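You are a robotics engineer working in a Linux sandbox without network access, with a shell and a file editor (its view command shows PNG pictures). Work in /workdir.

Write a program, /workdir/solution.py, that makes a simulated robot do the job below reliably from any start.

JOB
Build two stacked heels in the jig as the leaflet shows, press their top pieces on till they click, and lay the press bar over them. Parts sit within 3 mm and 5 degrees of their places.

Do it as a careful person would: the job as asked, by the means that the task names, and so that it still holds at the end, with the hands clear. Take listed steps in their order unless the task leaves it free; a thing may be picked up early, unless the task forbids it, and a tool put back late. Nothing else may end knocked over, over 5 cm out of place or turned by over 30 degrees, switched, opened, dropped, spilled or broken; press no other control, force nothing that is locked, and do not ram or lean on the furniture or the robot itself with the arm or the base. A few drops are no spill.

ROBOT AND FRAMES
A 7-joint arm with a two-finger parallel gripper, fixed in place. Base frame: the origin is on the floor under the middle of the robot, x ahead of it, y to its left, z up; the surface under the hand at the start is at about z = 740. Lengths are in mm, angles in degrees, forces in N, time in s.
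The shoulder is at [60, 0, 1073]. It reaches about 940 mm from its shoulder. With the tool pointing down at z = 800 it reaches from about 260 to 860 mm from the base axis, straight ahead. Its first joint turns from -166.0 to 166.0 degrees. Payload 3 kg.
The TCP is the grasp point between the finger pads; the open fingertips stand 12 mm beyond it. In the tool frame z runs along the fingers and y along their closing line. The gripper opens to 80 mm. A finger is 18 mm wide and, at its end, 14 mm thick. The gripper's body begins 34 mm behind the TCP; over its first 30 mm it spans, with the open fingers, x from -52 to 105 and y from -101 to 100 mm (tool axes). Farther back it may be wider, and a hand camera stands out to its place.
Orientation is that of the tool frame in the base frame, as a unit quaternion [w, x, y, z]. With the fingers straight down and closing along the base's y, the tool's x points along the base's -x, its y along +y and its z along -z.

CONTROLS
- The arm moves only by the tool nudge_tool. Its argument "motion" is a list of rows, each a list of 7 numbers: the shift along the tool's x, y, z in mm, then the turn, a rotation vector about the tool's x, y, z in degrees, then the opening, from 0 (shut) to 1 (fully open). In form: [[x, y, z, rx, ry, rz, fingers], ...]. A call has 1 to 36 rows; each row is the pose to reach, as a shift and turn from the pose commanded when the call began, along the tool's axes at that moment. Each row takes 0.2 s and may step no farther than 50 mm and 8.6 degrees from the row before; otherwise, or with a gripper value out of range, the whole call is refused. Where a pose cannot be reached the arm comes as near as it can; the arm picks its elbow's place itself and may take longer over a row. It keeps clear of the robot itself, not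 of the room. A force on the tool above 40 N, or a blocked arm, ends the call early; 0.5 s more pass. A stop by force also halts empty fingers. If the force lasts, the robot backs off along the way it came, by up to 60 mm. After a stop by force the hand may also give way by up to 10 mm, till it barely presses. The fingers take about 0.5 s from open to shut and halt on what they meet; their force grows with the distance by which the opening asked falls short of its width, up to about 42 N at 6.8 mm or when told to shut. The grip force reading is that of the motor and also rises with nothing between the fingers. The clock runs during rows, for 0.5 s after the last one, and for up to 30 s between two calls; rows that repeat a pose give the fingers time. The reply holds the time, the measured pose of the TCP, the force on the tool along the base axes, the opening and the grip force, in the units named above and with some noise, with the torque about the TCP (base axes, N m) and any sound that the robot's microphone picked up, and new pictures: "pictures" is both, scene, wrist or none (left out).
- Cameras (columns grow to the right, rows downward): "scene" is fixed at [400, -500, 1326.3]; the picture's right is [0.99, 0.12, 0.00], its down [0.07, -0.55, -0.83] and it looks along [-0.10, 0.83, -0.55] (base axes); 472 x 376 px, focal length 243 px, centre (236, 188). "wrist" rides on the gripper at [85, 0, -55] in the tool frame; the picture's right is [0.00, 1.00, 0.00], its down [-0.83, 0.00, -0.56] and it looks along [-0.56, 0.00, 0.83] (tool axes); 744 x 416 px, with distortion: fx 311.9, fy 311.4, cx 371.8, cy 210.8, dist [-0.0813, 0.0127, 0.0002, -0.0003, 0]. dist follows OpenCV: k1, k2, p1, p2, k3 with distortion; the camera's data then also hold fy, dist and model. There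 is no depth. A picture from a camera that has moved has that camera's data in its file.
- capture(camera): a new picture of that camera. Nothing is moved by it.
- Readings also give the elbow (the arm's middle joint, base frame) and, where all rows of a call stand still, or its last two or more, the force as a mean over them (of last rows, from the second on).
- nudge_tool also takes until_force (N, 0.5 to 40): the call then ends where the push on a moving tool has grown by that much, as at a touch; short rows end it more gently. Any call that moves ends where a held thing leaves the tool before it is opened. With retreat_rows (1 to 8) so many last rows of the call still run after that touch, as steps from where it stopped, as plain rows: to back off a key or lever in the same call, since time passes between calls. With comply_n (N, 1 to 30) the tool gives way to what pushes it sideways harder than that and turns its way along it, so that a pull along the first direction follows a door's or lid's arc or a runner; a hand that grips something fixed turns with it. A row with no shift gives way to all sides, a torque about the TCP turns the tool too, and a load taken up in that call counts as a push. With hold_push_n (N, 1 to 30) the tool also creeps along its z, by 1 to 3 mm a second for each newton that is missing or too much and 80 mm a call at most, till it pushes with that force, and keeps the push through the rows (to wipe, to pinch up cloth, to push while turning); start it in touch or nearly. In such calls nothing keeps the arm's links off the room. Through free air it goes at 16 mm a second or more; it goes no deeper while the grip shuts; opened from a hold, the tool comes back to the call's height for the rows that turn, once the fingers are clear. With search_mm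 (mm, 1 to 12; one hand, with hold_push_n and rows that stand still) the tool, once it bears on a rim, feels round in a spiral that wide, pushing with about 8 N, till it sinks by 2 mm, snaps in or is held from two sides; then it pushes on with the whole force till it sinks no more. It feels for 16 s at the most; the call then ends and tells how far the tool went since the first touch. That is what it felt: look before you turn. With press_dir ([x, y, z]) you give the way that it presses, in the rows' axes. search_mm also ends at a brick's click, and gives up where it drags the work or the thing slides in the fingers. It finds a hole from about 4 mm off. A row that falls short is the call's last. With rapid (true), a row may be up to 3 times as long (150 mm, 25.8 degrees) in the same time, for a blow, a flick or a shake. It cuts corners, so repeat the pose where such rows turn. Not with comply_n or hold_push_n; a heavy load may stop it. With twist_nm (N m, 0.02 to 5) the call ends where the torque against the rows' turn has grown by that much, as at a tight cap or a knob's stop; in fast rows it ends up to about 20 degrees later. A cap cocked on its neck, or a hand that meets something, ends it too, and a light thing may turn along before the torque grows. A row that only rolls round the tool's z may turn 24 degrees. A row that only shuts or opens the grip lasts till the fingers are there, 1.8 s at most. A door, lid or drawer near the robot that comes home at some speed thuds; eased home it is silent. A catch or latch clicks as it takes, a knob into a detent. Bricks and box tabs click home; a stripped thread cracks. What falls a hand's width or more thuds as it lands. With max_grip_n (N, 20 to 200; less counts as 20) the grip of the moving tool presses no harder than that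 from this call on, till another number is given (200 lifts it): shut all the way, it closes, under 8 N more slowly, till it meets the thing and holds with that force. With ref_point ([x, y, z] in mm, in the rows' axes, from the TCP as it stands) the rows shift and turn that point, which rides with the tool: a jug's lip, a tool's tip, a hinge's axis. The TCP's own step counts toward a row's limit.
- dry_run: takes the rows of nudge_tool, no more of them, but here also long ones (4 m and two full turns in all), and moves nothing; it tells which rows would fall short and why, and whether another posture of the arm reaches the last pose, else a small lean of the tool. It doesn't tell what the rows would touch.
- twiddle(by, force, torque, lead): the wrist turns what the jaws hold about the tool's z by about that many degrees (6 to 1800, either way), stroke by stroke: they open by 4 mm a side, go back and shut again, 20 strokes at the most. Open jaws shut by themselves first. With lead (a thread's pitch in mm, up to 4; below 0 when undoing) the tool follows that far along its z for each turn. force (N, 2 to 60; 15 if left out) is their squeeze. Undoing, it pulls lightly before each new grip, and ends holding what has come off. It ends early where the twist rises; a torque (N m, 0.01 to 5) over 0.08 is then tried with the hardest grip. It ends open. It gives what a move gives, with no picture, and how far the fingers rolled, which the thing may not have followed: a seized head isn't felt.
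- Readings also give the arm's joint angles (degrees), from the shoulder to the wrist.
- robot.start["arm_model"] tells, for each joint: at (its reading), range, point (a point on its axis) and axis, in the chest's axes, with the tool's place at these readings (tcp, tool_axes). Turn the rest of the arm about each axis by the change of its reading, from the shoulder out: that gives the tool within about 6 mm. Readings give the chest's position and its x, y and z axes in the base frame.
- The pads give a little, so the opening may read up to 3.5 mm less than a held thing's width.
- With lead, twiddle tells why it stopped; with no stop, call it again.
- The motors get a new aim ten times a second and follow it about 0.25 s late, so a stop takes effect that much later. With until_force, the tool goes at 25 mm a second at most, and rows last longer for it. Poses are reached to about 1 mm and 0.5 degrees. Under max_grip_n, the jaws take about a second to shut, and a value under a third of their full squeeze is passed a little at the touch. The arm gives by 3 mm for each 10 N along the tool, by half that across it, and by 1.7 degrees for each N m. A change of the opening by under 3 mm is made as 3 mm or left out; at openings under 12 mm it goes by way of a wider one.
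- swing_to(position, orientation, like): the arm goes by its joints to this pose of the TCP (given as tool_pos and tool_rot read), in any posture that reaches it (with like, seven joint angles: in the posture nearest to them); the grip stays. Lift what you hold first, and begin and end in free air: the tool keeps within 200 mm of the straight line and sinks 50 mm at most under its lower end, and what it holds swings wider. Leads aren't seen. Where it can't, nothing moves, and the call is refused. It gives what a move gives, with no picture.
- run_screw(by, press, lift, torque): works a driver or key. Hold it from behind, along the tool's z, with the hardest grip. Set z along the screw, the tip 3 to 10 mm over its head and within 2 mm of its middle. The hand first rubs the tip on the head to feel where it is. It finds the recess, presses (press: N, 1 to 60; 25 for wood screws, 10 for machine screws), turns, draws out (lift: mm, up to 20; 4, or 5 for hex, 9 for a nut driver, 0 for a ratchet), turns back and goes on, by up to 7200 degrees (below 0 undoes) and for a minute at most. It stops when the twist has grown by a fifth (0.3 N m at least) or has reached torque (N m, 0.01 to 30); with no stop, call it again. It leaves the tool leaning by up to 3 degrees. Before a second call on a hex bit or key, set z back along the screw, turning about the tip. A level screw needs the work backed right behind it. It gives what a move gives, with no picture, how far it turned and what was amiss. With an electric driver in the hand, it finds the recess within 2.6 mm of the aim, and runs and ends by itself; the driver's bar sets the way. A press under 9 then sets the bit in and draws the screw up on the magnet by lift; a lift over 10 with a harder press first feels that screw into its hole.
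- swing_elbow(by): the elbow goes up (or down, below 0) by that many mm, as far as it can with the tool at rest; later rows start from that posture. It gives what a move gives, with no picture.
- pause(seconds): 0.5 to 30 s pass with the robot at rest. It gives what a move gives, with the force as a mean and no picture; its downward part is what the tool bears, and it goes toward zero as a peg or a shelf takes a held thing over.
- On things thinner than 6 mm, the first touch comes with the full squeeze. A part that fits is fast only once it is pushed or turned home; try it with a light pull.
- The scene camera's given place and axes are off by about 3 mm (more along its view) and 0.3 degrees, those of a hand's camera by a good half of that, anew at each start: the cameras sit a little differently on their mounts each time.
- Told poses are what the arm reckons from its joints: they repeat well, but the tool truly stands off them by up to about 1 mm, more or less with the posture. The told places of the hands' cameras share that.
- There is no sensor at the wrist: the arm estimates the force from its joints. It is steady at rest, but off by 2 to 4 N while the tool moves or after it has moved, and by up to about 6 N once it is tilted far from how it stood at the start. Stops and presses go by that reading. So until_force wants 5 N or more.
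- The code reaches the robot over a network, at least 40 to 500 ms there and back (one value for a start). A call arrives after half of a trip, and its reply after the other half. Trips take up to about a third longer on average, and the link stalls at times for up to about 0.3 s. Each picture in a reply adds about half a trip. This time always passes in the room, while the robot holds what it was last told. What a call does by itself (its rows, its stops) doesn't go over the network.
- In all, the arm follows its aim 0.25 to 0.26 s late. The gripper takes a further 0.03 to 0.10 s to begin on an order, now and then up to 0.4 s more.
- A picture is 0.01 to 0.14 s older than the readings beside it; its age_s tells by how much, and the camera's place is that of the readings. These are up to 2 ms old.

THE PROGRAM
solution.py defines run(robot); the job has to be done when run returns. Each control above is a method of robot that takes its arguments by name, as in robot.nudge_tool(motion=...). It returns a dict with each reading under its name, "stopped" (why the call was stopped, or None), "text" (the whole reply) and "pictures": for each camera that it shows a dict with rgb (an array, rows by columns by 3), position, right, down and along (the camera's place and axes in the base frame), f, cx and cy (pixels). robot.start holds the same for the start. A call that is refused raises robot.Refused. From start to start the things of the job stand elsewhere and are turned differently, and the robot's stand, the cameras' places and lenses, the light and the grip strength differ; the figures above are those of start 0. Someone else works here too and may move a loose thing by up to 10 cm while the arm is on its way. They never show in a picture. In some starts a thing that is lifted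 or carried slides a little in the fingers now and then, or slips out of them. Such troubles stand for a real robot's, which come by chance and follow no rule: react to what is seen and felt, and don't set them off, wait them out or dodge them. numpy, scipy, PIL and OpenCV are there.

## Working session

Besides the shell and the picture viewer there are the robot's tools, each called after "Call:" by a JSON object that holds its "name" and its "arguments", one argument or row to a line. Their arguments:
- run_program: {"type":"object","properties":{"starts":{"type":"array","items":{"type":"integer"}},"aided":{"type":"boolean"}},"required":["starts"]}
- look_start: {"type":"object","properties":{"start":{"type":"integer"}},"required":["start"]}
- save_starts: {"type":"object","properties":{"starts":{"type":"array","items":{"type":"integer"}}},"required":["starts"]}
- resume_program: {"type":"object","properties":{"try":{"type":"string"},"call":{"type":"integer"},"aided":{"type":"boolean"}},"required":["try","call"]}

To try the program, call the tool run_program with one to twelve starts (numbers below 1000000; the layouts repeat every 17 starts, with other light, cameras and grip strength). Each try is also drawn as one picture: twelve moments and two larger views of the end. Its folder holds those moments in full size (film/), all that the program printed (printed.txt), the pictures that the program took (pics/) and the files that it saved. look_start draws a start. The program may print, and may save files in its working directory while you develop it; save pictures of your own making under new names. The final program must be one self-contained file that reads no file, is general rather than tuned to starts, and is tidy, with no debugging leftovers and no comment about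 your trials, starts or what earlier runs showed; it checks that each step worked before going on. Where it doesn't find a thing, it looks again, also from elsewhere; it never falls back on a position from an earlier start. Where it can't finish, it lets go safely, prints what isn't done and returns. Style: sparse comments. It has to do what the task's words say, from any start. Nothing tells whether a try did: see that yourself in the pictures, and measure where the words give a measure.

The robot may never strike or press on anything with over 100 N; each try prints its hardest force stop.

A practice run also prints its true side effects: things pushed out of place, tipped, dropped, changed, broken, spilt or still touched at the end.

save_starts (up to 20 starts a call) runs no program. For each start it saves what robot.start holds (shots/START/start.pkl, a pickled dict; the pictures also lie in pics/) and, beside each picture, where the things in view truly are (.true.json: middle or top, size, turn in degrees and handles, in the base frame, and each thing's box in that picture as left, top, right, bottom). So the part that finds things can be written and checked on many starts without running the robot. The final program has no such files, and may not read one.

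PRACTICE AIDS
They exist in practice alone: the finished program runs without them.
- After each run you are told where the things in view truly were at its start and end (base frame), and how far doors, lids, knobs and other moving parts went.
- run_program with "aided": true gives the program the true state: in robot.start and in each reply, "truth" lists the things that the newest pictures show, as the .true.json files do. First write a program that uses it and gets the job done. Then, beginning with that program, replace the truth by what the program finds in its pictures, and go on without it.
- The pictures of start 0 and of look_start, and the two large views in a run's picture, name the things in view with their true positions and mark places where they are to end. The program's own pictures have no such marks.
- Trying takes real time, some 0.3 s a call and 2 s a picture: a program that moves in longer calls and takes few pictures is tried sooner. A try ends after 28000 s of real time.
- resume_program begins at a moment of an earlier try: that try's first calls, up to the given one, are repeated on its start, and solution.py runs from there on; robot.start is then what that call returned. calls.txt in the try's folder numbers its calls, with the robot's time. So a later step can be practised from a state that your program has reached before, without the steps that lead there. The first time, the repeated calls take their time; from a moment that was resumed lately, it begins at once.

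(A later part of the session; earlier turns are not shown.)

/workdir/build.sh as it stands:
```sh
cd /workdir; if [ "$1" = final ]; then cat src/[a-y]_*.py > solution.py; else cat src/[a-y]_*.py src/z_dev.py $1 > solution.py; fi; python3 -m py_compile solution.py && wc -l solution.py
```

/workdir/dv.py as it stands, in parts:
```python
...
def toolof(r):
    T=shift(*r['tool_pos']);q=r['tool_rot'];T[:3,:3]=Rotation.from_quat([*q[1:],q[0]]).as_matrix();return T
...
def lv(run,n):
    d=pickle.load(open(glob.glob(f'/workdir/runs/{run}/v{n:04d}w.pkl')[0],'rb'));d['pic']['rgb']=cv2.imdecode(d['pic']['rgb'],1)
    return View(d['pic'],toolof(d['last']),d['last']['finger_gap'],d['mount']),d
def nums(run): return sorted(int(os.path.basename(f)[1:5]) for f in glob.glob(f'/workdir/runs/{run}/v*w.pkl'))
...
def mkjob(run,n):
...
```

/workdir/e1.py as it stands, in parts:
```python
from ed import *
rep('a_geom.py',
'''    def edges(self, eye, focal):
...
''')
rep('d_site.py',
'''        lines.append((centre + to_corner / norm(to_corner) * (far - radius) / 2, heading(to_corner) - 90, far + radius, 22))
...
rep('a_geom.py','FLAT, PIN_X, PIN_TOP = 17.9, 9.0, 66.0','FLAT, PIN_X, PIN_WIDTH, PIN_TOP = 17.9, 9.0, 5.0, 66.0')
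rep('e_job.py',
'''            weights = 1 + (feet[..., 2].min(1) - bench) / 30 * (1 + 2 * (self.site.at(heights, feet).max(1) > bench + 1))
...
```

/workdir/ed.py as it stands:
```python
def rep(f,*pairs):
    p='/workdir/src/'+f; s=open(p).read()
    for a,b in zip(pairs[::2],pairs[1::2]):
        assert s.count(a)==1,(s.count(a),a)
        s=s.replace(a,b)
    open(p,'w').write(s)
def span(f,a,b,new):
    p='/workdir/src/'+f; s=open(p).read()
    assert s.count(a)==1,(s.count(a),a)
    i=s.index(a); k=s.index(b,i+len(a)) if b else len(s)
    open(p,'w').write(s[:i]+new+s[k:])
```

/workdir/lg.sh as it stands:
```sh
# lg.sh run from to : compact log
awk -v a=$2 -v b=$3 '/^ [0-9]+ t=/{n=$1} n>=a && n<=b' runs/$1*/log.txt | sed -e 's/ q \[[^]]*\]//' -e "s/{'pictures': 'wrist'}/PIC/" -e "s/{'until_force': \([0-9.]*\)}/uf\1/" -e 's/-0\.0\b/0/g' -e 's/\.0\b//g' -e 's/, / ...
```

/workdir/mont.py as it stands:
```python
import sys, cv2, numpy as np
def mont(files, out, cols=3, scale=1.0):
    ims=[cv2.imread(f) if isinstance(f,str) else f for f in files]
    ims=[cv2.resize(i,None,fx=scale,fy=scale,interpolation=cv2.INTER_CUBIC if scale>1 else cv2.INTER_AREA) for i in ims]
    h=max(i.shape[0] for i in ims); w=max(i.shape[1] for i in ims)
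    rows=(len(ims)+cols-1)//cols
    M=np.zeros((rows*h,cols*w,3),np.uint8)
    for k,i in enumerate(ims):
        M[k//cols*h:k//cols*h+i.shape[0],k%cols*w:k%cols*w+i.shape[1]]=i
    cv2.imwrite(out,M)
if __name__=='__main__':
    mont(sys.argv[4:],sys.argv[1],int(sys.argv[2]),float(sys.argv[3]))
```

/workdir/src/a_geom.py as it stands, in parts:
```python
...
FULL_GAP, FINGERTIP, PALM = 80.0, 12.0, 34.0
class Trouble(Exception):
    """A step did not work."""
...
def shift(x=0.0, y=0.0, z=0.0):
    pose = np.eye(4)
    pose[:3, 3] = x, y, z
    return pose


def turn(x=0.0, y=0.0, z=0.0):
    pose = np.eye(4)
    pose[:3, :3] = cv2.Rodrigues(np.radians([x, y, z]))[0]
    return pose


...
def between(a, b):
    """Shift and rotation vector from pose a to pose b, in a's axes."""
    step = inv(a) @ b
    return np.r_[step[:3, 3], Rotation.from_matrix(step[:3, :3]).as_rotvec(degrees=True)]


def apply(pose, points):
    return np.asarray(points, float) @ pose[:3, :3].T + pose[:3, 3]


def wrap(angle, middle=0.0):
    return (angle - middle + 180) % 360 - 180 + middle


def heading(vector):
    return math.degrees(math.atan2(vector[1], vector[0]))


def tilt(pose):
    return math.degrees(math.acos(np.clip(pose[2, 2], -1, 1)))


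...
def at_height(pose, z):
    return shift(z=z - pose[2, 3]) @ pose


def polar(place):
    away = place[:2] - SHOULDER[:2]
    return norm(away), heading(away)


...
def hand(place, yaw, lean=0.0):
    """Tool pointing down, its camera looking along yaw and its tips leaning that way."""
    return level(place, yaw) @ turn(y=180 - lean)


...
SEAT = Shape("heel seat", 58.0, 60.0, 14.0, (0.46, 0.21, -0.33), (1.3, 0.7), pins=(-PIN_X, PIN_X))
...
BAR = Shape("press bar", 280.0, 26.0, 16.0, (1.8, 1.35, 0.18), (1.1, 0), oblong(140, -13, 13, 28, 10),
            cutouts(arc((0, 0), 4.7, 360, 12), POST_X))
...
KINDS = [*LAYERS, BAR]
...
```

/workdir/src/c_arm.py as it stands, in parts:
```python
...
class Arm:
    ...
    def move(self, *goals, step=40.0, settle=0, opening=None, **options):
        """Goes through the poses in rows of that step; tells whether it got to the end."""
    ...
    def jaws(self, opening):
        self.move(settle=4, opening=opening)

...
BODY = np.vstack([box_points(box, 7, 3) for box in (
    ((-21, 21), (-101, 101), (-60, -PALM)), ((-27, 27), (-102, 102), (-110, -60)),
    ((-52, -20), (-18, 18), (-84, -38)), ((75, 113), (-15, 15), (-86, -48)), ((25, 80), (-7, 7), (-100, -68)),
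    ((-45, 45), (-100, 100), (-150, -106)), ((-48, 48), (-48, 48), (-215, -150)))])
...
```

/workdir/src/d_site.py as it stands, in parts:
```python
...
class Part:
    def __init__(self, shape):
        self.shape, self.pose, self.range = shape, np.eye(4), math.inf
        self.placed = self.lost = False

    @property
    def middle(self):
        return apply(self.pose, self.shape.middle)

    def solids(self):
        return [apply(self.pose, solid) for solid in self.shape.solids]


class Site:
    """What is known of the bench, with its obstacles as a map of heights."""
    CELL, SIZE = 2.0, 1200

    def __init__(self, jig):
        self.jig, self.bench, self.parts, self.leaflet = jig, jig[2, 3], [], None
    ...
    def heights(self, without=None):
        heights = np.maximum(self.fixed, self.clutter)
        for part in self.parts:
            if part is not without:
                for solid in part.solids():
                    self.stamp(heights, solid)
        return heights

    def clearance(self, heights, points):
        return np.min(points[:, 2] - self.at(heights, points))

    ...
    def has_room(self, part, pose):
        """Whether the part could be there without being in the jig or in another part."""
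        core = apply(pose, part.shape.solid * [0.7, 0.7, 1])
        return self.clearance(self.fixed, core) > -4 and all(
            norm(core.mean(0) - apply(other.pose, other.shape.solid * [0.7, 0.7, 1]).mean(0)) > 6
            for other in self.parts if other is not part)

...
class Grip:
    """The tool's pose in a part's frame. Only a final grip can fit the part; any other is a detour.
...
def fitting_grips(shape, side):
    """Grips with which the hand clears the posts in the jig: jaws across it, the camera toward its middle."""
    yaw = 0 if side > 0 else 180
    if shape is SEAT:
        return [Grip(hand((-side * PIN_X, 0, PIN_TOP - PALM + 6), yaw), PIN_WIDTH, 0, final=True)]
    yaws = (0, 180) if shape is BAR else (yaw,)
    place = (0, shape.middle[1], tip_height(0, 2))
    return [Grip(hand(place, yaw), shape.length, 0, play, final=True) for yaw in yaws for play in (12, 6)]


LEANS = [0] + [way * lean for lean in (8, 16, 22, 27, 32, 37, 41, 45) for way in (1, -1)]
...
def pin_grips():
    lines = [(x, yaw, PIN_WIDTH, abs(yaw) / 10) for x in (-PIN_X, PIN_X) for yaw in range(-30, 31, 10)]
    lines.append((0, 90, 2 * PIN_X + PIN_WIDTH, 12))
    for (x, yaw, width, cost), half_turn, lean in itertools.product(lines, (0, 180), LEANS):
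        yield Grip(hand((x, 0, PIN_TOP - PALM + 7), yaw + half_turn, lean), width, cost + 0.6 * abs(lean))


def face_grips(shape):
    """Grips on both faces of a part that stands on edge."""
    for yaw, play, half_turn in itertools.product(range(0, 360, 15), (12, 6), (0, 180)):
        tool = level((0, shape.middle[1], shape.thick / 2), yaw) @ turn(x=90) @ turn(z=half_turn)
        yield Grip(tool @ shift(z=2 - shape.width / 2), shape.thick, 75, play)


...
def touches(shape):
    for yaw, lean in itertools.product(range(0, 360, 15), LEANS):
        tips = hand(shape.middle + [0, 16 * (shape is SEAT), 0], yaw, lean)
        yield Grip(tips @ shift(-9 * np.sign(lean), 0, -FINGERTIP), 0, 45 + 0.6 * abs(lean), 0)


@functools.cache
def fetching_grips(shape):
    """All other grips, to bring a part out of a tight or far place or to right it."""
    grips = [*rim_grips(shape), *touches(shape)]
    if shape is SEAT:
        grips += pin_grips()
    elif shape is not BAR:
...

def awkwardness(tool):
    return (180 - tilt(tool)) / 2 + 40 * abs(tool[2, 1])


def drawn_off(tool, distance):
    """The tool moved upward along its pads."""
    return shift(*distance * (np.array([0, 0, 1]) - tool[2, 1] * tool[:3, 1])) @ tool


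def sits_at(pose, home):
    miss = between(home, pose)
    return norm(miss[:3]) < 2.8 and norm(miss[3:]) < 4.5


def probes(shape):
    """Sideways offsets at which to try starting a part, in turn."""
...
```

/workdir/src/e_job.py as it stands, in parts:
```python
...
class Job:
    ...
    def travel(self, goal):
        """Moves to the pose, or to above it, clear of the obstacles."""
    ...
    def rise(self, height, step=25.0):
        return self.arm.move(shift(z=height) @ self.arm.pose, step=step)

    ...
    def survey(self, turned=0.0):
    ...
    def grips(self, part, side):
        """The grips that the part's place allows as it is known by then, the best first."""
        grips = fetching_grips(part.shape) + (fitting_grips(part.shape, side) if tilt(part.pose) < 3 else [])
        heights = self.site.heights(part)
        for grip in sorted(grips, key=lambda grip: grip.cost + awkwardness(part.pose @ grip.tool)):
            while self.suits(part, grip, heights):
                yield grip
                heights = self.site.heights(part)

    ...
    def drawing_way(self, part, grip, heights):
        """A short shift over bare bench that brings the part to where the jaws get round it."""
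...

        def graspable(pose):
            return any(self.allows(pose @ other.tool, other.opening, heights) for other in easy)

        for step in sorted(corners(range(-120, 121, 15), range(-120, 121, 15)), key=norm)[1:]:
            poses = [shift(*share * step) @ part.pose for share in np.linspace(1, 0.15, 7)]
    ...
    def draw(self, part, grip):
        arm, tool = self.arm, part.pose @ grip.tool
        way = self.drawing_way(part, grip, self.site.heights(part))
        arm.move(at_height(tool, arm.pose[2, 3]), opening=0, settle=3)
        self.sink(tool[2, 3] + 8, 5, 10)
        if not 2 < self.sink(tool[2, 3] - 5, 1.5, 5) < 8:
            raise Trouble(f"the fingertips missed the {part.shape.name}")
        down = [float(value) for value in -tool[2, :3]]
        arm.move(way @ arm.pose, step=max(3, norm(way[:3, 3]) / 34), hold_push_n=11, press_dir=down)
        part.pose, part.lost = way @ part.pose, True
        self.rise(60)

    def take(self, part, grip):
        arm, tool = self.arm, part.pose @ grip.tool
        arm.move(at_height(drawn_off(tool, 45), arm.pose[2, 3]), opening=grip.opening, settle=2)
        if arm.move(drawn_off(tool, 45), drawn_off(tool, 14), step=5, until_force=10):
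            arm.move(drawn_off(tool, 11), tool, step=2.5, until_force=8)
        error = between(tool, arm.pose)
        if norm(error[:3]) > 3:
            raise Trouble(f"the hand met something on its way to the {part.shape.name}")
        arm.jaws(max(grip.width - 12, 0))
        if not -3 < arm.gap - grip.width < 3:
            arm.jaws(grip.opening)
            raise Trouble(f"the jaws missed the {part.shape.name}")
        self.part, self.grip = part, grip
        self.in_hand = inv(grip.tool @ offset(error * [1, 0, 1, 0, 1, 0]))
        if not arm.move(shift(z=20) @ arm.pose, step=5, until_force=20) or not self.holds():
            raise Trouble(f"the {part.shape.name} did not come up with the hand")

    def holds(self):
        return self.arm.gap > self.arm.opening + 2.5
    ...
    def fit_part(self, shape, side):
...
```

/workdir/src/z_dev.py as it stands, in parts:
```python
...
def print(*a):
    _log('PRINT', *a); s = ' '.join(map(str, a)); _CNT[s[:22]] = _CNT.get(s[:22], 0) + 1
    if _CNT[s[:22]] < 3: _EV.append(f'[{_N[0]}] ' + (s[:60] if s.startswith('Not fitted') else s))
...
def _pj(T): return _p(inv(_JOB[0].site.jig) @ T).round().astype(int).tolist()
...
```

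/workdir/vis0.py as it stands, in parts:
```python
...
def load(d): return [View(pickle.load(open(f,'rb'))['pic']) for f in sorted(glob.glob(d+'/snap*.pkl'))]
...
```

```bash
cd /workdir && cat > t11.py <<'E'
from dv import *
j=mkjob('026_start16',91)
part=min([p for p in j.site.parts if p.shape is SEAT],key=lambda p:norm(p.middle[:2]-[660,285]))
H=j.site.heights(part)
g=[g for g in fetching_grips(SEAT) if g.width==5 and abs(g.cost-103)<.01 and g.tool[0,3]==-9 and abs(wrap(heading(g.tool[:,1])-90)+30)<1][0]
tool=part.pose@g.tool
print('goal',tool[:3,3], 'in jig',apply(inv(j.site.jig),tool[:3,3]))
T=tool.copy(); T[:3,3]=[676.3,288.2,826.6]
print('post tip in tool at touch',apply(inv(T)@j.site.jig,[-125,0,111]),'at goal',apply(inv(tool)@j.site.jig,[-125,0,111]))
for x in(-9,9): print('pin tip at touch',apply(inv(T)@part.pose,[x,0,66]),'goal',apply(inv(tool)@part.pose,[x,0,66]))
print(j.site.clearance(H,apply(tool,BODY)),j.site.clearance(H,apply(T,BODY)))
E
python3 t11.py
```

```text
goal [672.92 293.13 787.34] in jig [-141.98   88.6    47.2 ]
post tip in tool at touch [-86.18 -42.19   0.95] at goal [-95.02 -41.88 -37.77]
pin tip at touch [ 8.84 -0.31 11.72] goal [  0.  -0. -27.]
pin tip at touch [-6.75  8.69 11.72] goal [-15.59   9.   -27.  ]
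56.81570947873206 96.0799559414595
```

```bash
cd /workdir && sh lg.sh 026_start14 480 740 | grep -E "^(PRINT|INSPECT|SEARCH|APPROACH|SURVEY| fit)|truth heel lift 48" | uniq | cut -c1-150 | head -50
```

```text
INSPECT = (([-111.1 36.09 18. ]) True [-113 23 15 -7 8] True) (34.0s)
PRINT stray [-113 23 15 -7 8]
SEARCH = None (48.0s)
APPROACH = ('red lift' ([607.28 63.25 755.47 -96.72 8.47]) ('cost' 166.6 'w' 0 ([-0. 1.61 23.02]) 90 'lean' 16)) (16.2s)
PRINT DRAW
 truth heel lift 48 [-139.85 58.31 15.59] yaw -6 tilt 0 [752 761]
PRINT nospot
INSPECT = (([-137.13 53. 30. ]) False [-143 53 15 -7 8] None) (46.5s)
 truth heel lift 48 [-139.85 58.31 15.59] yaw -6 tilt 0 [752 761]
PRINT nospot
INSPECT = (([-137.14 1. 110. ]) False [-143 53 15 -7 8] None) (72.2s)
 truth heel lift 48 [-139.85 58.31 15.59] yaw -6 tilt 0 [752 761]
PRINT nospot
INSPECT = (([-98.13 27. 110. ]) False [-143 53 15 -7 8] None) (65.3s)
 truth heel lift 48 [-139.85 58.31 15.59] yaw -6 tilt 0 [752 761]
 fit search_around red lift chg [ 4.04 -2.99 10.45 0.17 -0.96 0.34] sup 1.00 seen 1.00
 truth heel lift 48 [-139.85 58.31 15.59] yaw -6 tilt 0 [752 761]
PRINT nospot
INSPECT = (([-139.58 57.27 19.48]) False [-144 54 0 -7 0] None) (45.3s)
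SEARCH = True (282.9s)
 truth heel lift 48 [-139.85 58.31 15.59] yaw -6 tilt 0 [752 761]
 fit approach red lift chg [ 0.83 -0.42 0. 0. -0. -0.21] sup 0.13 seen 1.00
PRINT trouble: the red lift is not where it was
 truth heel lift 48 [-139.85 58.31 15.59] yaw -6 tilt 0 [752 761]
PRINT nospot
INSPECT = (([-143.04 60.73 10. ]) False [-144 54 0 -7 0] None) (36.4s)
 truth heel lift 48 [-139.85 58.31 15.59] yaw -6 tilt 0 [752 761]
PRINT nospot
INSPECT = (([-143.04 15.23 90. ]) False [-144 54 0 -7 0] None) (47.0s)
 truth heel lift 48 [-139.85 58.31 15.59] yaw -6 tilt 0 [752 761]
PRINT nospot
INSPECT = (([-97.54 28.22 110. ]) False [-144 54 0 -7 0] None) (45.4s)
 truth heel lift 48 [-139.85 58.31 15.59] yaw -6 tilt 0 [752 761]
 fit search_around red lift chg [ 4.44 -3.12 10.72 -0.03 -0.28 0.96] sup 0.97 seen 1.00
 truth heel lift 48 [-139.85 58.31 15.59] yaw -6 tilt 0 [752 761]
PRINT nospot
INSPECT = (([-139.45 57.02 19.72]) False [-144 54 0 -7 0] None) (34.1s)
SEARCH = True (208.6s)
 truth heel lift 48 [-139.85 58.31 15.59] yaw -6 tilt 0 [752 761]
 fit approach red lift chg [ 0.63 -0.45 -0. 0. -0. 4.58] sup 0.14 seen 1.00
PRINT trouble: the red lift is not where it was
 truth heel lift 48 [-139.85 58.31 15.59] yaw -6 tilt 0 [752 761]
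PRINT nospot
INSPECT = (([-143.29 60.65 14. ]) False [-144 54 0 -7 0] None) (34.6s)
 truth heel lift 48 [-139.85 58.31 15.59] yaw -6 tilt 0 [752 761]
PRINT nospot
INSPECT = (([-143.3 15.15 86. ]) False [-144 54 0 -7 0] None) (45.7s)
 truth heel lift 48 [-139.85 58.31 15.59] yaw -6 tilt 0 [752 761]
PRINT nospot
INSPECT = (([-97.8 28.15 110. ]) False [-144 54 0 -7 0] None) (44.2s)
```

```bash
cd /workdir && cat > e2.py <<'E'
from ed import *
rep('d_site.py',
'self.clearance(self.fixed, core) > -4','self.clearance(self.fixed, core) > -6',
'''        self.placed = self.lost = False
''','''        self.placed = self.lost = False
        self.misses = []
''',
'''    def solids(self):
        return [apply(self.pose, solid) for solid in self.shape.solids]
''','''    def solids(self):
        return [apply(self.pose, solid) for solid in self.shape.solids]

    def cost(self, grip):
        """The grip's cost, raised for a leaning hand and for each miss from much the same pose."""
        tool = self.pose @ grip.tool
        misses = sum(sits_at(tool, miss, 5, 15) for miss in self.misses)
        return grip.cost + (180 - tilt(tool)) / 2 + 40 * abs(tool[2, 1]) + 60 * misses
''',
'''def awkwardness(tool):
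    return (180 - tilt(tool)) / 2 + 40 * abs(tool[2, 1])


''','',
'''def sits_at(pose, home):
    miss = between(home, pose)
    return norm(miss[:3]) < 2.8 and norm(miss[3:]) < 4.5


''','',
'''        yield Grip(tips @ shift(-9 * np.sign(lean), 0, -FINGERTIP), 0, 45 + 0.6 * abs(lean), 0)
''','''        yield Grip(tips @ shift(-9 * np.sign(lean), 0, -FINGERTIP), 0, 45 + 0.6 * abs(lean), 0)


def tipping_touches():
    """Touches on the bar when it stands on a long side; drawn across, it falls flat."""
    for roll, yaw, x in itertools.product((90, -90), (90, -90), (0, -60, 60)):
        tips = shift(x, 0, BAR.thick / 2) @ turn(x=roll) @ hand((0, 0, BAR.length / 2), yaw, 27)
        yield Grip(tips @ shift(-9, 0, -FINGERTIP), 0, 45 + abs(x) / 2, 0)
''',
'''    if shape is SEAT:
        grips += pin_grips()
    elif shape is not BAR:
        grips += face_grips(shape)
''','''    if shape is SEAT:
        grips += pin_grips()
    elif shape is BAR:
        grips += tipping_touches()
    else:
        grips += face_grips(shape)
''')
rep('a_geom.py','''def apply(pose, points):''','''def sits_at(pose, home, distance=2.8, angle=4.5):
    miss = between(home, pose)
    return norm(miss[:3]) < distance and norm(miss[3:]) < angle


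def apply(pose, points):''')
rep('e_job.py',
'key=lambda grip: grip.cost + awkwardness(part.pose @ grip.tool))','key=part.cost)',
'''        def graspable(pose):
''','''        def graspable(pose):
            if tilt(pose) > 60:
                return abs(between(part.pose, pose)[2]) > 20
''',
'''        way = self.drawing_way(part, grip, self.site.heights(part))
''','''        way = self.drawing_way(part, grip, self.site.heights(part))
        part.misses.append(tool)
''',
'''        arm, tool = self.arm, part.pose @ grip.tool
        arm.move(at_height(drawn_off(tool, 45)''','''        arm, tool = self.arm, part.pose @ grip.tool
        part.misses.append(tool)
        arm.move(at_height(drawn_off(tool, 45)''',
'''did not come up with the hand")
''','''did not come up with the hand")
        part.misses.clear()
''')
E
python3 e2.py && cat > t12.py <<'E'
from dv import *
j=mkjob('026_start14',1141)
part=[p for p in j.site.parts if p.shape is BAR][0]
t=time.time(); g=next(j.grips(part,0)); print(g.width,g.cost,between(j.site.jig,part.pose@g.tool),time.time()-t)
print(j.site.jig[:3,:3].T@j.drawing_way(part,g,j.site.heights(part))[:3,3])
E
python3 t12.py; cat > mkhook.py <<'E'
from dv import *
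run,n,step=sys.argv[1],int(sys.argv[2]),int(sys.argv[3])
v,d=lv(run,[k for k in nums(run) if k>n][0])
open('x4.py','w').write(f'''
def _build(self):
    self.arm.mount = np.array({d['mount'].tolist()}); self.site = Site(np.array({d['jig'].tolist()}))
    self.arm.home = np.array({toolof(pickle.load(open(glob.glob('/workdir/shots/'+run.split('start')[1]+'/start.pkl')[0],'rb'))).tolist()})
    for nm, T, pl in {[(nm,T.tolist(),pl) for nm,T,pl in d['parts']]}:
        p = Part([k for k in KINDS if k.name == nm][0]); p.pose = np.array(T); p.range = 200; p.placed = pl; self.site.parts.append(p)
    self.rise(80); self.survey(); del self.steps[:{step}]; del self.steps[1:]
    self.fit_part(*self.steps[0]); del self.steps[0]
Job.build = _build
''')
E
ls shots | tr '\n' ' '; python3 mkhook.py 026_start14 1140 14 && sh build.sh x4.py; sed -n '1138,1142p' runs/026_start14/calls.txt | cut -c1-150
```

```text
0 157.0 [  7.86  88.68  41.25 111.8  113.88 -25.69] 0.10848593711853027
[ 0. 30.  0.]
0 1 10 11 12 13 14 15 16 2 3 4 5 6 7 8 9 1473 solution.py
1138 2974.6 s nudge_tool
1139 2976.3 s swing_to
1140 2977.4 s nudge_tool
1141 2998.6 s nudge_tool
1142 3005.8 s nudge_tool
```

```bash
cd /workdir && sed -i 's/^    self.arm.home = /    if abs(self.arm.zero - self.arm.reply["joint angles"]).max() > 1: self.arm.home = /' mkhook.py && python3 mkhook.py 026_start14 1140 14 && sh build.sh x4.py
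```

```text
1473 solution.py
```

Call:
{"name": "resume_program", "arguments": {
  "try": "026_start14",
  "call": 1140,
  "aided": true
}}

```text
start 14: the program ran to its end; ended at 3185 s after 85 calls; force stops 0; side effects: none; picture: runs/027_start14/film.png
truly, at the start (base frame, mm): heel seat middle [692.0, 429.0, 773.0], turned -23.0 degrees; heel lift middle [555.0, 312.0, 744.0], turned 147.0 degrees; heel lift middle [727.0, 184.0, 744.0], turned -73.0 degrees; heel lift middle [604.0, 135.0, 744.0], turned -162.0 degrees; heel lift middle [437.0, 456.0, 744.0], turned 80.0 degrees; heel lift middle [759.0, -119.0, 744.0], turned -49.0 degrees; heel seat middle [851.0, -300.0, 773.0], turned -146.0 degrees; heel lift middle [769.0, -525.0, 744.0], turned 147.0 degrees; heel lift middle [376.0, -297.0, 744.0], turned 142.0 degrees; heel lift middle [394.0, -491.0, 744.0], turned -85.0 degrees; heel lift middle [763.0, -204.0, 744.0], turned 164.0 degrees; heel lift middle [685.0, -301.0, 744.0], turned -48.0 degrees; press bar middle [696.0, -114.0, 748.0], turned -89.0 degrees; top piece middle [726.0, 269.0, 745.0], turned 39.0 degrees; top piece middle [436.0, -186.0, 745.0], turned 140.0 degrees
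truly, at the end (base frame, mm): heel seat middle [596.0, 8.0, 785.0], turned -90.0 degrees; heel lift middle [594.0, 8.0, 770.0], turned 89.0 degrees; heel lift middle [593.0, 8.0, 779.0], turned 89.0 degrees; heel lift middle [591.0, 9.0, 788.0], turned -90.0 degrees; heel lift middle [590.0, 9.0, 797.0], turned -90.0 degrees; heel lift middle [587.0, 8.0, 806.0], turned -90.0 degrees; heel seat middle [596.0, -108.0, 785.0], turned -90.0 degrees; heel lift middle [594.0, -108.0, 770.0], turned 91.0 degrees; heel lift middle [593.0, -108.0, 779.0], turned 90.0 degrees; heel lift middle [591.0, -108.0, 788.0], turned -90.0 degrees; heel lift middle [590.0, -108.0, 797.0], turned -90.0 degrees; heel lift middle [588.0, -108.0, 806.0], turned 90.0 degrees; press bar middle [585.0, -50.0, 830.0], turned -90.0 degrees; top piece middle [586.0, 8.0, 817.0], turned -90.0 degrees; top piece middle [586.0, -108.0, 817.0], turned -90.0 degrees; leaflet middle [915.0, 44.0, 873.0], turned -87.0 degrees
[24] DRAW [39] DRAW [58] SLIP press bar [ -2.  49. 140.] [85] OK clicks 0 cpu 9s
```

```bash
cd /workdir && python3 mkhook.py 026_start16 83 0 && sh build.sh x4.py
```

```text
1473 solution.py
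```

Call:
{"name": "resume_program", "arguments": {
  "try": "026_start16",
  "call": 83,
  "aided": true
}}

```text
start 16: the program ran to its end; ended at 396 s after 93 calls; force stops 0; side effects: none; picture: runs/028_start16/film.png
truly, at the start (base frame, mm): heel seat middle [600.0, 626.0, 773.0], turned 57.0 degrees; heel lift middle [692.0, 321.0, 744.0], turned 109.0 degrees; heel lift middle [775.0, 415.0, 744.0], turned 95.0 degrees; heel lift middle [407.0, 521.0, 744.0], turned -74.0 degrees; heel lift middle [392.0, 225.0, 744.0], turned 128.0 degrees; heel lift middle [477.0, 158.0, 744.0], turned -82.0 degrees; heel seat middle [590.0, -27.0, 773.0], turned -33.0 degrees; heel lift middle [754.0, -112.0, 744.0], turned -169.0 degrees; heel lift middle [370.0, -22.0, 744.0], turned -83.0 degrees; heel lift middle [866.0, -231.0, 744.0], turned -49.0 degrees; heel lift middle [588.0, -168.0, 744.0], turned 105.0 degrees; heel lift middle [457.0, -284.0, 744.0], turned 70.0 degrees; press bar middle [724.0, 103.0, 748.0], turned -69.0 degrees; top piece middle [567.0, 333.0, 745.0], turned -77.0 degrees; top piece middle [647.0, -289.0, 745.0], turned -28.0 degrees
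truly, at the end (base frame, mm): heel seat middle [598.0, 208.0, 785.0], turned -90.0 degrees; heel lift middle [698.0, 331.0, 744.0], turned 111.0 degrees; heel lift middle [775.0, 415.0, 744.0], turned 95.0 degrees; heel lift middle [407.0, 521.0, 744.0], turned -74.0 degrees; heel lift middle [392.0, 225.0, 744.0], turned 128.0 degrees; heel lift middle [477.0, 158.0, 744.0], turned -82.0 degrees; heel seat middle [590.0, -27.0, 773.0], turned -33.0 degrees; heel lift middle [754.0, -112.0, 744.0], turned -169.0 degrees; heel lift middle [370.0, -22.0, 744.0], turned -83.0 degrees; heel lift middle [866.0, -231.0, 744.0], turned -49.0 degrees; heel lift middle [588.0, -168.0, 744.0], turned 105.0 degrees; heel lift middle [457.0, -284.0, 744.0], turned 70.0 degrees; press bar middle [724.0, 103.0, 748.0], turned -69.0 degrees; top piece middle [567.0, 333.0, 745.0], turned -77.0 degrees; top piece middle [647.0, -289.0, 745.0], turned -28.0 degrees; leaflet middle [928.0, 75.0, 873.0], turned -84.0 degrees
[27] !hand met something on its way to the heel seat [45] stray [-134,74,11,-26,15] [48] !hand met something on its way to the heel seat [65] stray [-134,74,11,-26,15] [93] OK clicks 0 cpu 20s
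```

```bash
cd /workdir && tail -2 runs/021_start2/printed.txt | cut -c1-300; python3 mkhook.py 023_start6 358 7 && sh build.sh x4.py
```

```text
[65] SLIP* heel [-101,-68,60] [424] Stopped: the heel seat is not to be seen. [425] Not fitted: left heel seat,right heel seat,left brown lift clicks 0 cpu 179s
1473 solution.py
```

Call:
{"name": "resume_program", "arguments": {
  "try": "023_start6",
  "call": 358,
  "aided": true
}}

```text
start 6: the program ran to its end; ended at 987 s after 74 calls; force stops 0; side effects: none; picture: runs/029_start6/film.png
truly, at the start (base frame, mm): heel seat middle [512.0, 445.0, 773.0], turned -97.0 degrees; heel lift middle [616.0, 402.0, 744.0], turned 140.0 degrees; heel lift middle [705.0, 187.0, 744.0], turned -55.0 degrees; heel lift middle [377.0, 177.0, 744.0], turned 1.0 degrees; heel lift middle [494.0, 156.0, 744.0], turned 24.0 degrees; heel lift middle [632.0, 274.0, 744.0], turned -12.0 degrees; heel seat middle [400.0, -291.0, 773.0], turned 36.0 degrees; heel lift middle [455.0, 19.0, 744.0], turned -146.0 degrees; heel lift middle [539.0, -557.0, 744.0], turned -98.0 degrees; heel lift middle [505.0, -197.0, 744.0], turned 127.0 degrees; heel lift middle [635.0, -306.0, 744.0], turned 80.0 degrees; heel lift middle [393.0, -192.0, 744.0], turned 166.0 degrees; press bar middle [732.0, -210.0, 748.0], turned -92.0 degrees; top piece middle [742.0, 388.0, 745.0], turned -34.0 degrees; top piece middle [732.0, 108.0, 745.0], turned -27.0 degrees
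truly, at the end (base frame, mm): heel seat middle [597.0, 58.0, 785.0], turned -91.0 degrees; heel lift middle [592.0, 59.0, 788.0], turned -90.0 degrees; heel lift middle [494.0, 156.0, 744.0], turned 24.0 degrees; heel lift middle [632.0, 274.0, 744.0], turned -12.0 degrees; heel seat middle [597.0, -58.0, 785.0], turned -90.0 degrees; heel lift middle [595.0, -58.0, 770.0], turned -90.0 degrees; heel lift middle [594.0, -57.0, 779.0], turned 90.0 degrees; heel lift middle [592.0, -57.0, 788.0], turned -90.0 degrees; heel lift middle [635.0, -306.0, 744.0], turned 80.0 degrees; heel lift middle [393.0, -192.0, 744.0], turned 166.0 degrees; press bar middle [732.0, -210.0, 748.0], turned -92.0 degrees; leaflet middle [951.0, -45.0, 873.0], turned -87.0 degrees
[24] DRAW [43] stray [109,-67,9,-111,21] [74] OK clicks 0 cpu 14s
```

```bash
cd /workdir && python3 mkhook.py 021_start2 67 0 && sh build.sh x4.py
```

```text
1473 solution.py
```

Call:
{"name": "resume_program", "arguments": {
  "try": "021_start2",
  "call": 67,
  "aided": true
}}

```text
refused: try: one of 025_start116, 025_start217, 025_start218, 026_start16, 026_start5, 026_start15, 026_start6, 026_start13, 026_start14, 027_start14, 028_start16, 029_start6
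```

```bash
cd /workdir && cat > x5.py <<'E'

_en = Job.engage; _done = set()
def _engage(self, home, entry):
    if id(self.part) not in _done:
        _done.add(id(self.part))
        rng = np.random.default_rng(int(self.arm.pose[0, 3] * 10))
        lean = rng.choice([-62, -55])
        yaw = polar(self.arm.pose[:3, 3])[1] + rng.uniform(60, 150)
        self.travel(hand(self.arm.pose[:3, 3] + [0, 0, 5], yaw, lean))
        o = self.arm.opening
        self.arm.jaws(80); self.rise(60); self.arm.jaws(o)
        print('SLIP*', _pj(self.arm.pose)[:3])
        raise Trouble('x')
    return _en(self, home, entry)
Job.engage = _engage
_b = Job.build
def _build(self): del self.steps[2:]; _b(self)
Job.build = _build
E
sh build.sh x5.py
```

```text
1482 solution.py
```

Call:
{"name": "run_program", "arguments": {
  "starts": [0,6,15],
  "aided": true
}}

```text
start 0: the program ran to its end; ended at 223 s after 112 calls; force stops 0; side effects: none; picture: runs/030_start0/film.png
truly, at the start (base frame, mm): heel seat middle [352.0, 509.0, 773.0], turned -132.0 degrees; heel lift middle [134.0, 492.0, 744.0], turned -42.0 degrees; heel lift middle [403.0, 721.0, 744.0], turned -55.0 degrees; heel lift middle [407.0, 576.0, 744.0], turned 34.0 degrees; heel lift middle [155.0, 633.0, 744.0], turned -61.0 degrees; heel lift middle [258.0, 558.0, 744.0], turned -90.0 degrees; heel seat middle [705.0, 274.0, 773.0], turned 99.0 degrees; heel lift middle [421.0, 366.0, 744.0], turned -64.0 degrees; heel lift middle [855.0, 70.0, 744.0], turned 0.0 degrees; heel lift middle [850.0, 319.0, 744.0], turned 22.0 degrees; heel lift middle [817.0, 201.0, 744.0], turned 118.0 degrees; heel lift middle [627.0, 87.0, 744.0], turned -19.0 degrees; press bar middle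 [613.0, 481.0, 748.0], turned -44.0 degrees; top piece middle [226.0, 446.0, 745.0], turned -127.0 degrees; top piece middle [549.0, 258.0, 745.0], turned -175.0 degrees
truly, at the end (base frame, mm): heel seat middle [523.0, 464.0, 785.0], turned -45.0 degrees; heel lift middle [134.0, 492.0, 744.0], turned -42.0 degrees; heel lift middle [403.0, 721.0, 744.0], turned -55.0 degrees; heel lift middle [407.0, 576.0, 744.0], turned 34.0 degrees; heel lift middle [155.0, 633.0, 744.0], turned -61.0 degrees; heel lift middle [258.0, 558.0, 744.0], turned -90.0 degrees; heel seat middle [604.0, 381.0, 785.0], turned -45.0 degrees; heel lift middle [421.0, 366.0, 744.0], turned -64.0 degrees; heel lift middle [855.0, 70.0, 744.0], turned 0.0 degrees; heel lift middle [850.0, 319.0, 744.0], turned 22.0 degrees; heel lift middle [817.0, 201.0, 744.0], turned 118.0 degrees; heel lift middle [627.0, 87.0, 744.0], turned -19.0 degrees; press bar middle [613.0, 481.0, 748.0], turned -44.0 degrees; top piece middle [226.0, 446.0, 745.0], turned -127.0 degrees; top piece middle [549.0, 258.0, 745.0], turned -175.0 degrees; leaflet middle [810.0, 635.0, 873.0], turned -55.0 degrees
[48] SLIP* [-223,-86,126] [85] SLIP* [219,12,180] [112] OK clicks 0 cpu 12s

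start 6: the program ran to its end; ended at 266 s after 125 calls; force stops 0; side effects: none; picture: runs/030_start6/film.png
truly, at the start (base frame, mm): heel seat middle [512.0, 445.0, 773.0], turned -97.0 degrees; heel lift middle [616.0, 402.0, 744.0], turned 140.0 degrees; heel lift middle [705.0, 187.0, 744.0], turned -55.0 degrees; heel lift middle [377.0, 177.0, 744.0], turned 1.0 degrees; heel lift middle [494.0, 156.0, 744.0], turned 24.0 degrees; heel lift middle [632.0, 274.0, 744.0], turned -12.0 degrees; heel seat middle [400.0, -291.0, 773.0], turned 36.0 degrees; heel lift middle [455.0, 19.0, 744.0], turned -146.0 degrees; heel lift middle [539.0, -557.0, 744.0], turned -98.0 degrees; heel lift middle [505.0, -197.0, 744.0], turned 127.0 degrees; heel lift middle [635.0, -306.0, 744.0], turned 80.0 degrees; heel lift middle [393.0, -192.0, 744.0], turned 166.0 degrees; press bar middle [732.0, -210.0, 748.0], turned -92.0 degrees; top piece middle [742.0, 388.0, 745.0], turned -34.0 degrees; top piece middle [732.0, 108.0, 745.0], turned -27.0 degrees
truly, at the end (base frame, mm): heel seat middle [597.0, 58.0, 785.0], turned -91.0 degrees; heel lift middle [616.0, 402.0, 744.0], turned 140.0 degrees; heel lift middle [377.0, 177.0, 744.0], turned 1.0 degrees; heel lift middle [494.0, 156.0, 744.0], turned 24.0 degrees; heel lift middle [632.0, 274.0, 744.0], turned -12.0 degrees; heel seat middle [597.0, -58.0, 785.0], turned -90.0 degrees; heel lift middle [455.0, 19.0, 744.0], turned -146.0 degrees; heel lift middle [539.0, -557.0, 744.0], turned -98.0 degrees; heel lift middle [505.0, -197.0, 744.0], turned 127.0 degrees; heel lift middle [635.0, -306.0, 744.0], turned 80.0 degrees; heel lift middle [393.0, -192.0, 744.0],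 turned 166.0 degrees; press bar middle [732.0, -210.0, 748.0], turned -92.0 degrees; top piece middle [732.0, 108.0, 745.0], turned -27.0 degrees; leaflet middle [951.0, -45.0, 873.0], turned -87.0 degrees
[53] SLIP* [-437,-86,124] [93] SLIP* [307,-185,125] [125] OK clicks 0 cpu 12s

start 15: the program ran to its end; ended at 256 s after 121 calls; force stops 0; side effects: none; picture: runs/030_start15/film.png
truly, at the start (base frame, mm): heel seat middle [458.0, 349.0, 773.0], turned 22.0 degrees; heel lift middle [622.0, 410.0, 744.0], turned -166.0 degrees; heel lift middle [701.0, 11.0, 744.0], turned -177.0 degrees; heel lift middle [506.0, 204.0, 744.0], turned -126.0 degrees; heel lift middle [629.0, 147.0, 744.0], turned 123.0 degrees; heel lift middle [812.0, 94.0, 744.0], turned -5.0 degrees; heel seat middle [537.0, -379.0, 773.0], turned -77.0 degrees; heel lift middle [560.0, -277.0, 744.0], turned 14.0 degrees; heel lift middle [443.0, -651.0, 744.0], turned -150.0 degrees; heel lift middle [660.0, -567.0, 744.0], turned 21.0 degrees; heel lift middle [739.0, -438.0, 744.0], turned 29.0 degrees; heel lift middle [392.0, -497.0, 744.0], turned 29.0 degrees; press bar middle [746.0, -222.0, 748.0], turned 97.0 degrees; top piece middle [622.0, 263.0, 745.0], turned 88.0 degrees; top piece middle [424.0, -281.0, 745.0], turned -154.0 degrees
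truly, at the end (base frame, mm): heel seat middle [597.0, -42.0, 785.0], turned -90.0 degrees; heel lift middle [506.0, 204.0, 744.0], turned -126.0 degrees; heel seat middle [597.0, -158.0, 785.0], turned -91.0 degrees; heel lift middle [560.0, -277.0, 744.0], turned 14.0 degrees; heel lift middle [443.0, -651.0, 744.0], turned -150.0 degrees; heel lift middle [660.0, -567.0, 744.0], turned 21.0 degrees; heel lift middle [739.0, -438.0, 744.0], turned 29.0 degrees; heel lift middle [392.0, -497.0, 744.0], turned 29.0 degrees; press bar middle [746.0, -222.0, 748.0], turned 97.0 degrees; top piece middle [424.0, -281.0, 745.0], turned -154.0 degrees; leaflet middle [918.0, -173.0, 873.0], turned -85.0 degrees
[52] SLIP* [-441,-114,123] [93] SLIP* [273,-61,162] [121] OK clicks 0 cpu 13s
```

```bash
cd /workdir && sed -i 's/rng.choice(\[-62, -55\])/rng.choice([-86, -94])/' x5.py && sh build.sh x5.py
```

```text
1482 solution.py
```

Call:
{"name": "run_program", "arguments": {
  "starts": [6,15],
  "aided": true
}}

```text
start 6: the program ran to its end; ended at 331 s after 149 calls; force stops 0; side effects: none; picture: runs/031_start6/film.png
truly, at the start (base frame, mm): heel seat middle [512.0, 445.0, 773.0], turned -97.0 degrees; heel lift middle [616.0, 402.0, 744.0], turned 140.0 degrees; heel lift middle [705.0, 187.0, 744.0], turned -55.0 degrees; heel lift middle [377.0, 177.0, 744.0], turned 1.0 degrees; heel lift middle [494.0, 156.0, 744.0], turned 24.0 degrees; heel lift middle [632.0, 274.0, 744.0], turned -12.0 degrees; heel seat middle [400.0, -291.0, 773.0], turned 36.0 degrees; heel lift middle [455.0, 19.0, 744.0], turned -146.0 degrees; heel lift middle [539.0, -557.0, 744.0], turned -98.0 degrees; heel lift middle [505.0, -197.0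, 744.0], turned 127.0 degrees; heel lift middle [635.0, -306.0, 744.0], turned 80.0 degrees; heel lift middle [393.0, -192.0, 744.0], turned 166.0 degrees; press bar middle [732.0, -210.0, 748.0], turned -92.0 degrees; top piece middle [742.0, 388.0, 745.0], turned -34.0 degrees; top piece middle [732.0, 108.0, 745.0], turned -27.0 degrees
truly, at the end (base frame, mm): heel seat middle [597.0, 58.0, 785.0], turned -90.0 degrees; heel lift middle [616.0, 402.0, 744.0], turned 140.0 degrees; heel lift middle [377.0, 177.0, 744.0], turned 1.0 degrees; heel lift middle [494.0, 156.0, 744.0], turned 24.0 degrees; heel lift middle [632.0, 274.0, 744.0], turned -12.0 degrees; heel seat middle [597.0, -58.0, 785.0], turned -90.0 degrees; heel lift middle [455.0, 19.0, 744.0], turned -146.0 degrees; heel lift middle [539.0, -557.0, 744.0], turned -98.0 degrees; heel lift middle [505.0, -197.0, 744.0], turned 127.0 degrees; heel lift middle [635.0, -306.0, 744.0], turned 80.0 degrees; heel lift middle [393.0, -192.0, 744.0], turned 166.0 degrees; press bar middle [732.0, -210.0, 748.0], turned -92.0 degrees; top piece middle [732.0, 108.0, 745.0], turned -27.0 degrees; leaflet middle [951.0, -45.0, 873.0], turned -87.0 degrees
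[52] SLIP* [-438,-86,124] [72] stray [-425,-51,29,-107,90] [118] SLIP* [305,-185,143] [149] OK clicks 0 cpu 18s

start 15: the program ran to its end; ended at 257 s after 119 calls; force stops 0; side effects: none; picture: runs/031_start15/film.png
truly, at the start (base frame, mm): heel seat middle [458.0, 349.0, 773.0], turned 22.0 degrees; heel lift middle [622.0, 410.0, 744.0], turned -166.0 degrees; heel lift middle [701.0, 11.0, 744.0], turned -177.0 degrees; heel lift middle [506.0, 204.0, 744.0], turned -126.0 degrees; heel lift middle [629.0, 147.0, 744.0], turned 123.0 degrees; heel lift middle [812.0, 94.0, 744.0], turned -5.0 degrees; heel seat middle [537.0, -379.0, 773.0], turned -77.0 degrees; heel lift middle [560.0, -277.0, 744.0], turned 14.0 degrees; heel lift middle [443.0, -651.0, 744.0], turned -150.0 degrees; heel lift middle [660.0, -567.0, 744.0], turned 21.0 degrees; heel lift middle [739.0, -438.0, 744.0], turned 29.0 degrees; heel lift middle [392.0, -497.0, 744.0], turned 29.0 degrees; press bar middle [746.0, -222.0, 748.0], turned 97.0 degrees; top piece middle [622.0, 263.0, 745.0], turned 88.0 degrees; top piece middle [424.0, -281.0, 745.0], turned -154.0 degrees
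truly, at the end (base frame, mm): heel seat middle [597.0, -42.0, 785.0], turned -90.0 degrees; heel lift middle [506.0, 204.0, 744.0], turned -126.0 degrees; heel seat middle [597.0, -158.0, 785.0], turned -90.0 degrees; heel lift middle [560.0, -277.0, 744.0], turned 14.0 degrees; heel lift middle [443.0, -651.0, 744.0], turned -150.0 degrees; heel lift middle [660.0, -567.0, 744.0], turned 21.0 degrees; heel lift middle [739.0, -438.0, 744.0], turned 29.0 degrees; heel lift middle [392.0, -497.0, 744.0], turned 29.0 degrees; press bar middle [746.0, -222.0, 748.0], turned 97.0 degrees; top piece middle [424.0, -281.0, 745.0], turned -154.0 degrees; leaflet middle [918.0, -173.0, 873.0], turned -85.0 degrees
[53] SLIP* [-441,-115,138] [92] SLIP* [273,-62,224] [119] OK clicks 0 cpu 13s
```

```bash
cd /workdir && python3 -c "
from ed import *
rep('e_job.py','''            raise Trouble(\"the arm was stopped on its way\")''','''            raise Trouble(f\"the arm did not get to its goal ({arm.reply['stopped'] or 'out of reach'})\")''',
'''                trouble = caught
''','''                trouble = caught
                print(f\"Setback with a {shape.name}: {trouble}.\")
''')
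" && rm -rf src_v4 && cp -r src src_v4 && sh build.sh final && awk 'length>120{print FNR": "$0}' solution.py; grep -n -E "#" solution.py; grep -n -E "open\(|truth|pickle|imwrite|print\(" solution.py; sed -n '/^# -* grips/,/^# -* the job/p' solution.py
```

```text
1380 solution.py
30:# ---------------------------------------------------------------- geometry
106:# ---------------------------------------------------------------- models
205:# ---------------------------------------------------------------- vision
365:    if shape is BAR:  # it glares, and nothing else has its outline
495:# ---------------------------------------------------------------- arm
643:# ---------------------------------------------------------------- the bench and what stands on it
806:# ---------------------------------------------------------------- grips
853:    # skew of the jaws, their play, the fingertips' height over the part's underside, and what that costs
931:# ---------------------------------------------------------------- the job
939:    # moving about
1004:    # finding things
1078:    # taking a part
1191:            # a shift along the line of sight hardly shows, so the smaller slide is preferred
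1201:    # setting it down again
1206:        upturned = 102 if shape in (SEAT, TOP) else 0  # these have a right side: on edge is better than upside down
1249:    # fitting it
1287:            # the palm has to stay above the pins, so the lowest lift slides the last of its way by itself
1345:                print(f"Setback with a {shape.name}: {trouble}.")
1378:            print(f"Stopped: {trouble}.")
1380:    print("Not fitted: " + ", ".join(left) if left else "Both heels are built and the press bar lies on them.")
# ---------------------------------------------------------------- grips

DETOUR = 100


class Grip:
    """The tool's pose in a part's frame. Only a final grip can fit the part; any other is a detour.

    With no width, the shut fingertips rest on the part to draw it along.
    """

    def __init__(self, tool, width, cost, play=12.0, final=False):
        self.tool, self.final = tool, final
        self.width, self.opening = width, min(width + play, FULL_GAP)
        self.cost = cost + (12 - play) + (0 if final else DETOUR)


def tip_height(lean, above):
    return above + FINGERTIP * math.cos(math.radians(lean)) + 9 * abs(math.sin(math.radians(lean)))


def fitting_grips(shape, side):
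    """Grips with which the hand clears the posts in the jig: jaws across it, the camera toward its middle."""
    yaw = 0 if side > 0 else 180
    if shape is SEAT:
        return [Grip(hand((-side * PIN_X, 0, PIN_TOP - PALM + 6), yaw), PIN_WIDTH, 0, final=True)]
    yaws = (0, 180) if shape is BAR else (yaw,)
    place = (0, shape.middle[1], tip_height(0, 2))
    return [Grip(hand(place, yaw), shape.length, 0, play, final=True) for yaw in yaws for play in (12, 6)]


LEANS = [0] + [way * lean for lean in (8, 16, 22, 27, 32, 37, 41, 45) for way in (1, -1)]
STEEP_LEANS = [-60, 60, -75, 75, -90, 90]


def rim_grips(shape):
    radius = shape.width / 2
    centre = np.array([0, shape.length - FLAT - radius])
    lines = [((x, shape.middle[1]), 0, shape.length, 2 * abs(x)) for x in (0, -4, 4)]
    lines += [((0, centre[1] - y), 90, shape.width, abs(y - 6)) for y in (-2, 6, 16)]
    for x in (-radius, radius):
        to_corner = np.array([x, -FLAT]) - centre
        far = norm(to_corner) - 0.8
        place = centre + to_corner / norm(to_corner) * (far - radius) / 2
        lines.append((place, heading(to_corner) - 90, far + radius, 22))
    if shape is BAR:
        lines = [((x, 0), 0, shape.length, abs(x) / 2) for x in range(-90, 91, 30)]
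    # skew of the jaws, their play, the fingertips' height over the part's underside, and what that costs
    manners = ((0, 12, 1.5, 0), (0, 6, 1.5, 0), (-9, 12, 1.5, 15), (9, 12, 1.5, 15), (0, 10, shape.thick - 3.1, 70))
    for line, half_turn, lean, manner in itertools.product(lines, (0, 180), LEANS + STEEP_LEANS, manners):
        (place, yaw, width, cost), (skew, play, above, extra) = line, manner
        tool = hand((*place, tip_height(lean, above)), yaw + half_turn + skew, lean)
        yield Grip(tool, width, cost + extra + 0.6 * abs(lean), play)


def pin_grips():
    lines = [(x, yaw, PIN_WIDTH, abs(yaw) / 10) for x in (-PIN_X, PIN_X) for yaw in range(-30, 31, 10)]
    lines.append((0, 90, 2 * PIN_X + PIN_WIDTH, 12))
    for (x, yaw, width, cost), half_turn, lean in itertools.product(lines, (0, 180), LEANS):
        yield Grip(hand((x, 0, PIN_TOP - PALM + 7), yaw + half_turn, lean), width, cost + 0.6 * abs(lean))


def face_grips(shape):
    """Grips on both faces of a part that stands on edge."""
    for yaw, play, half_turn in itertools.product(range(0, 360, 15), (12, 6), (0, 180)):
        tool = level((0, shape.middle[1], shape.thick / 2), yaw) @ turn(x=90) @ turn(z=half_turn)
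        yield Grip(tool @ shift(z=2 - shape.width / 2), shape.thick, 75, play)


def turning_grips():
    """Grips on an upturned top piece, best those from which it can be stood on a straight edge."""
    for grip in rim_grips(TOP):
        yield Grip(TOP.flip @ grip.tool, grip.width, grip.cost - DETOUR + 30)
    lines = ((0, 9), -90, TOP.width, 0), ((-8, 1), 0, TOP.length, 5), ((8, 1), 180, TOP.length, 5)
    for place, yaw, width, cost in lines:
        yield Grip(TOP.flip @ hand((*place, tip_height(28, 1.5)), yaw, 28), width, cost)


def touches(shape):
    for yaw, lean in itertools.product(range(0, 360, 15), LEANS):
        tips = hand(shape.middle + [0, 16 * (shape is SEAT), 0], yaw, lean)
        yield Grip(tips @ shift(-9 * np.sign(lean), 0, -FINGERTIP), 0, 45 + 0.6 * abs(lean), 0)


def tipping_touches():
    """Touches on the bar when it stands on a long side; drawn across, it falls flat."""
    for roll, yaw, x in itertools.product((90, -90), (90, -90), (0, -60, 60)):
        tips = shift(x, 0, BAR.thick / 2) @ turn(x=roll) @ hand((0, 0, BAR.length / 2), yaw, 27)
        yield Grip(tips @ shift(-9, 0, -FINGERTIP), 0, 45 + abs(x) / 2, 0)


@functools.cache
def fetching_grips(shape):
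    """All other grips, to bring a part out of a tight or far place or to right it."""
    grips = [*rim_grips(shape), *touches(shape)]
    if shape is SEAT:
        grips += pin_grips()
    elif shape is BAR:
        grips += tipping_touches()
    else:
        grips += face_grips(shape)
    if shape is TOP:
        grips += turning_grips()

    def clears_palm(grip):
        x, _, z = apply(inv(grip.tool), np.vstack([shape.filled, *shape.solids])).T
        return not np.any((z < 2 - PALM) & (x > -55) & (x < 115))

    return [grip for grip in grips if clears_palm(grip)]


def drawn_off(tool, distance):
    """The tool moved upward along its pads."""
    return shift(*distance * (np.array([0, 0, 1]) - tool[2, 1] * tool[:3, 1])) @ tool


def probes(shape):
    """Sideways offsets at which to try starting a part, in turn."""
    if shape is SEAT:
        return (0, -0.7), (0, -1.2), (0.7, -0.7), (-0.7, -0.7), (0, 0), (1.2, -1.2), (-1.2, -1.2), (0, 0.6)
    if shape is BAR:
        return (0, 0), (3, 0), (-3, 0)
    return (0, 0), (0, 0), (1.5, 0), (-1.5, 0), (0, 1.2), (0, -1.2)


# ---------------------------------------------------------------- the job
```

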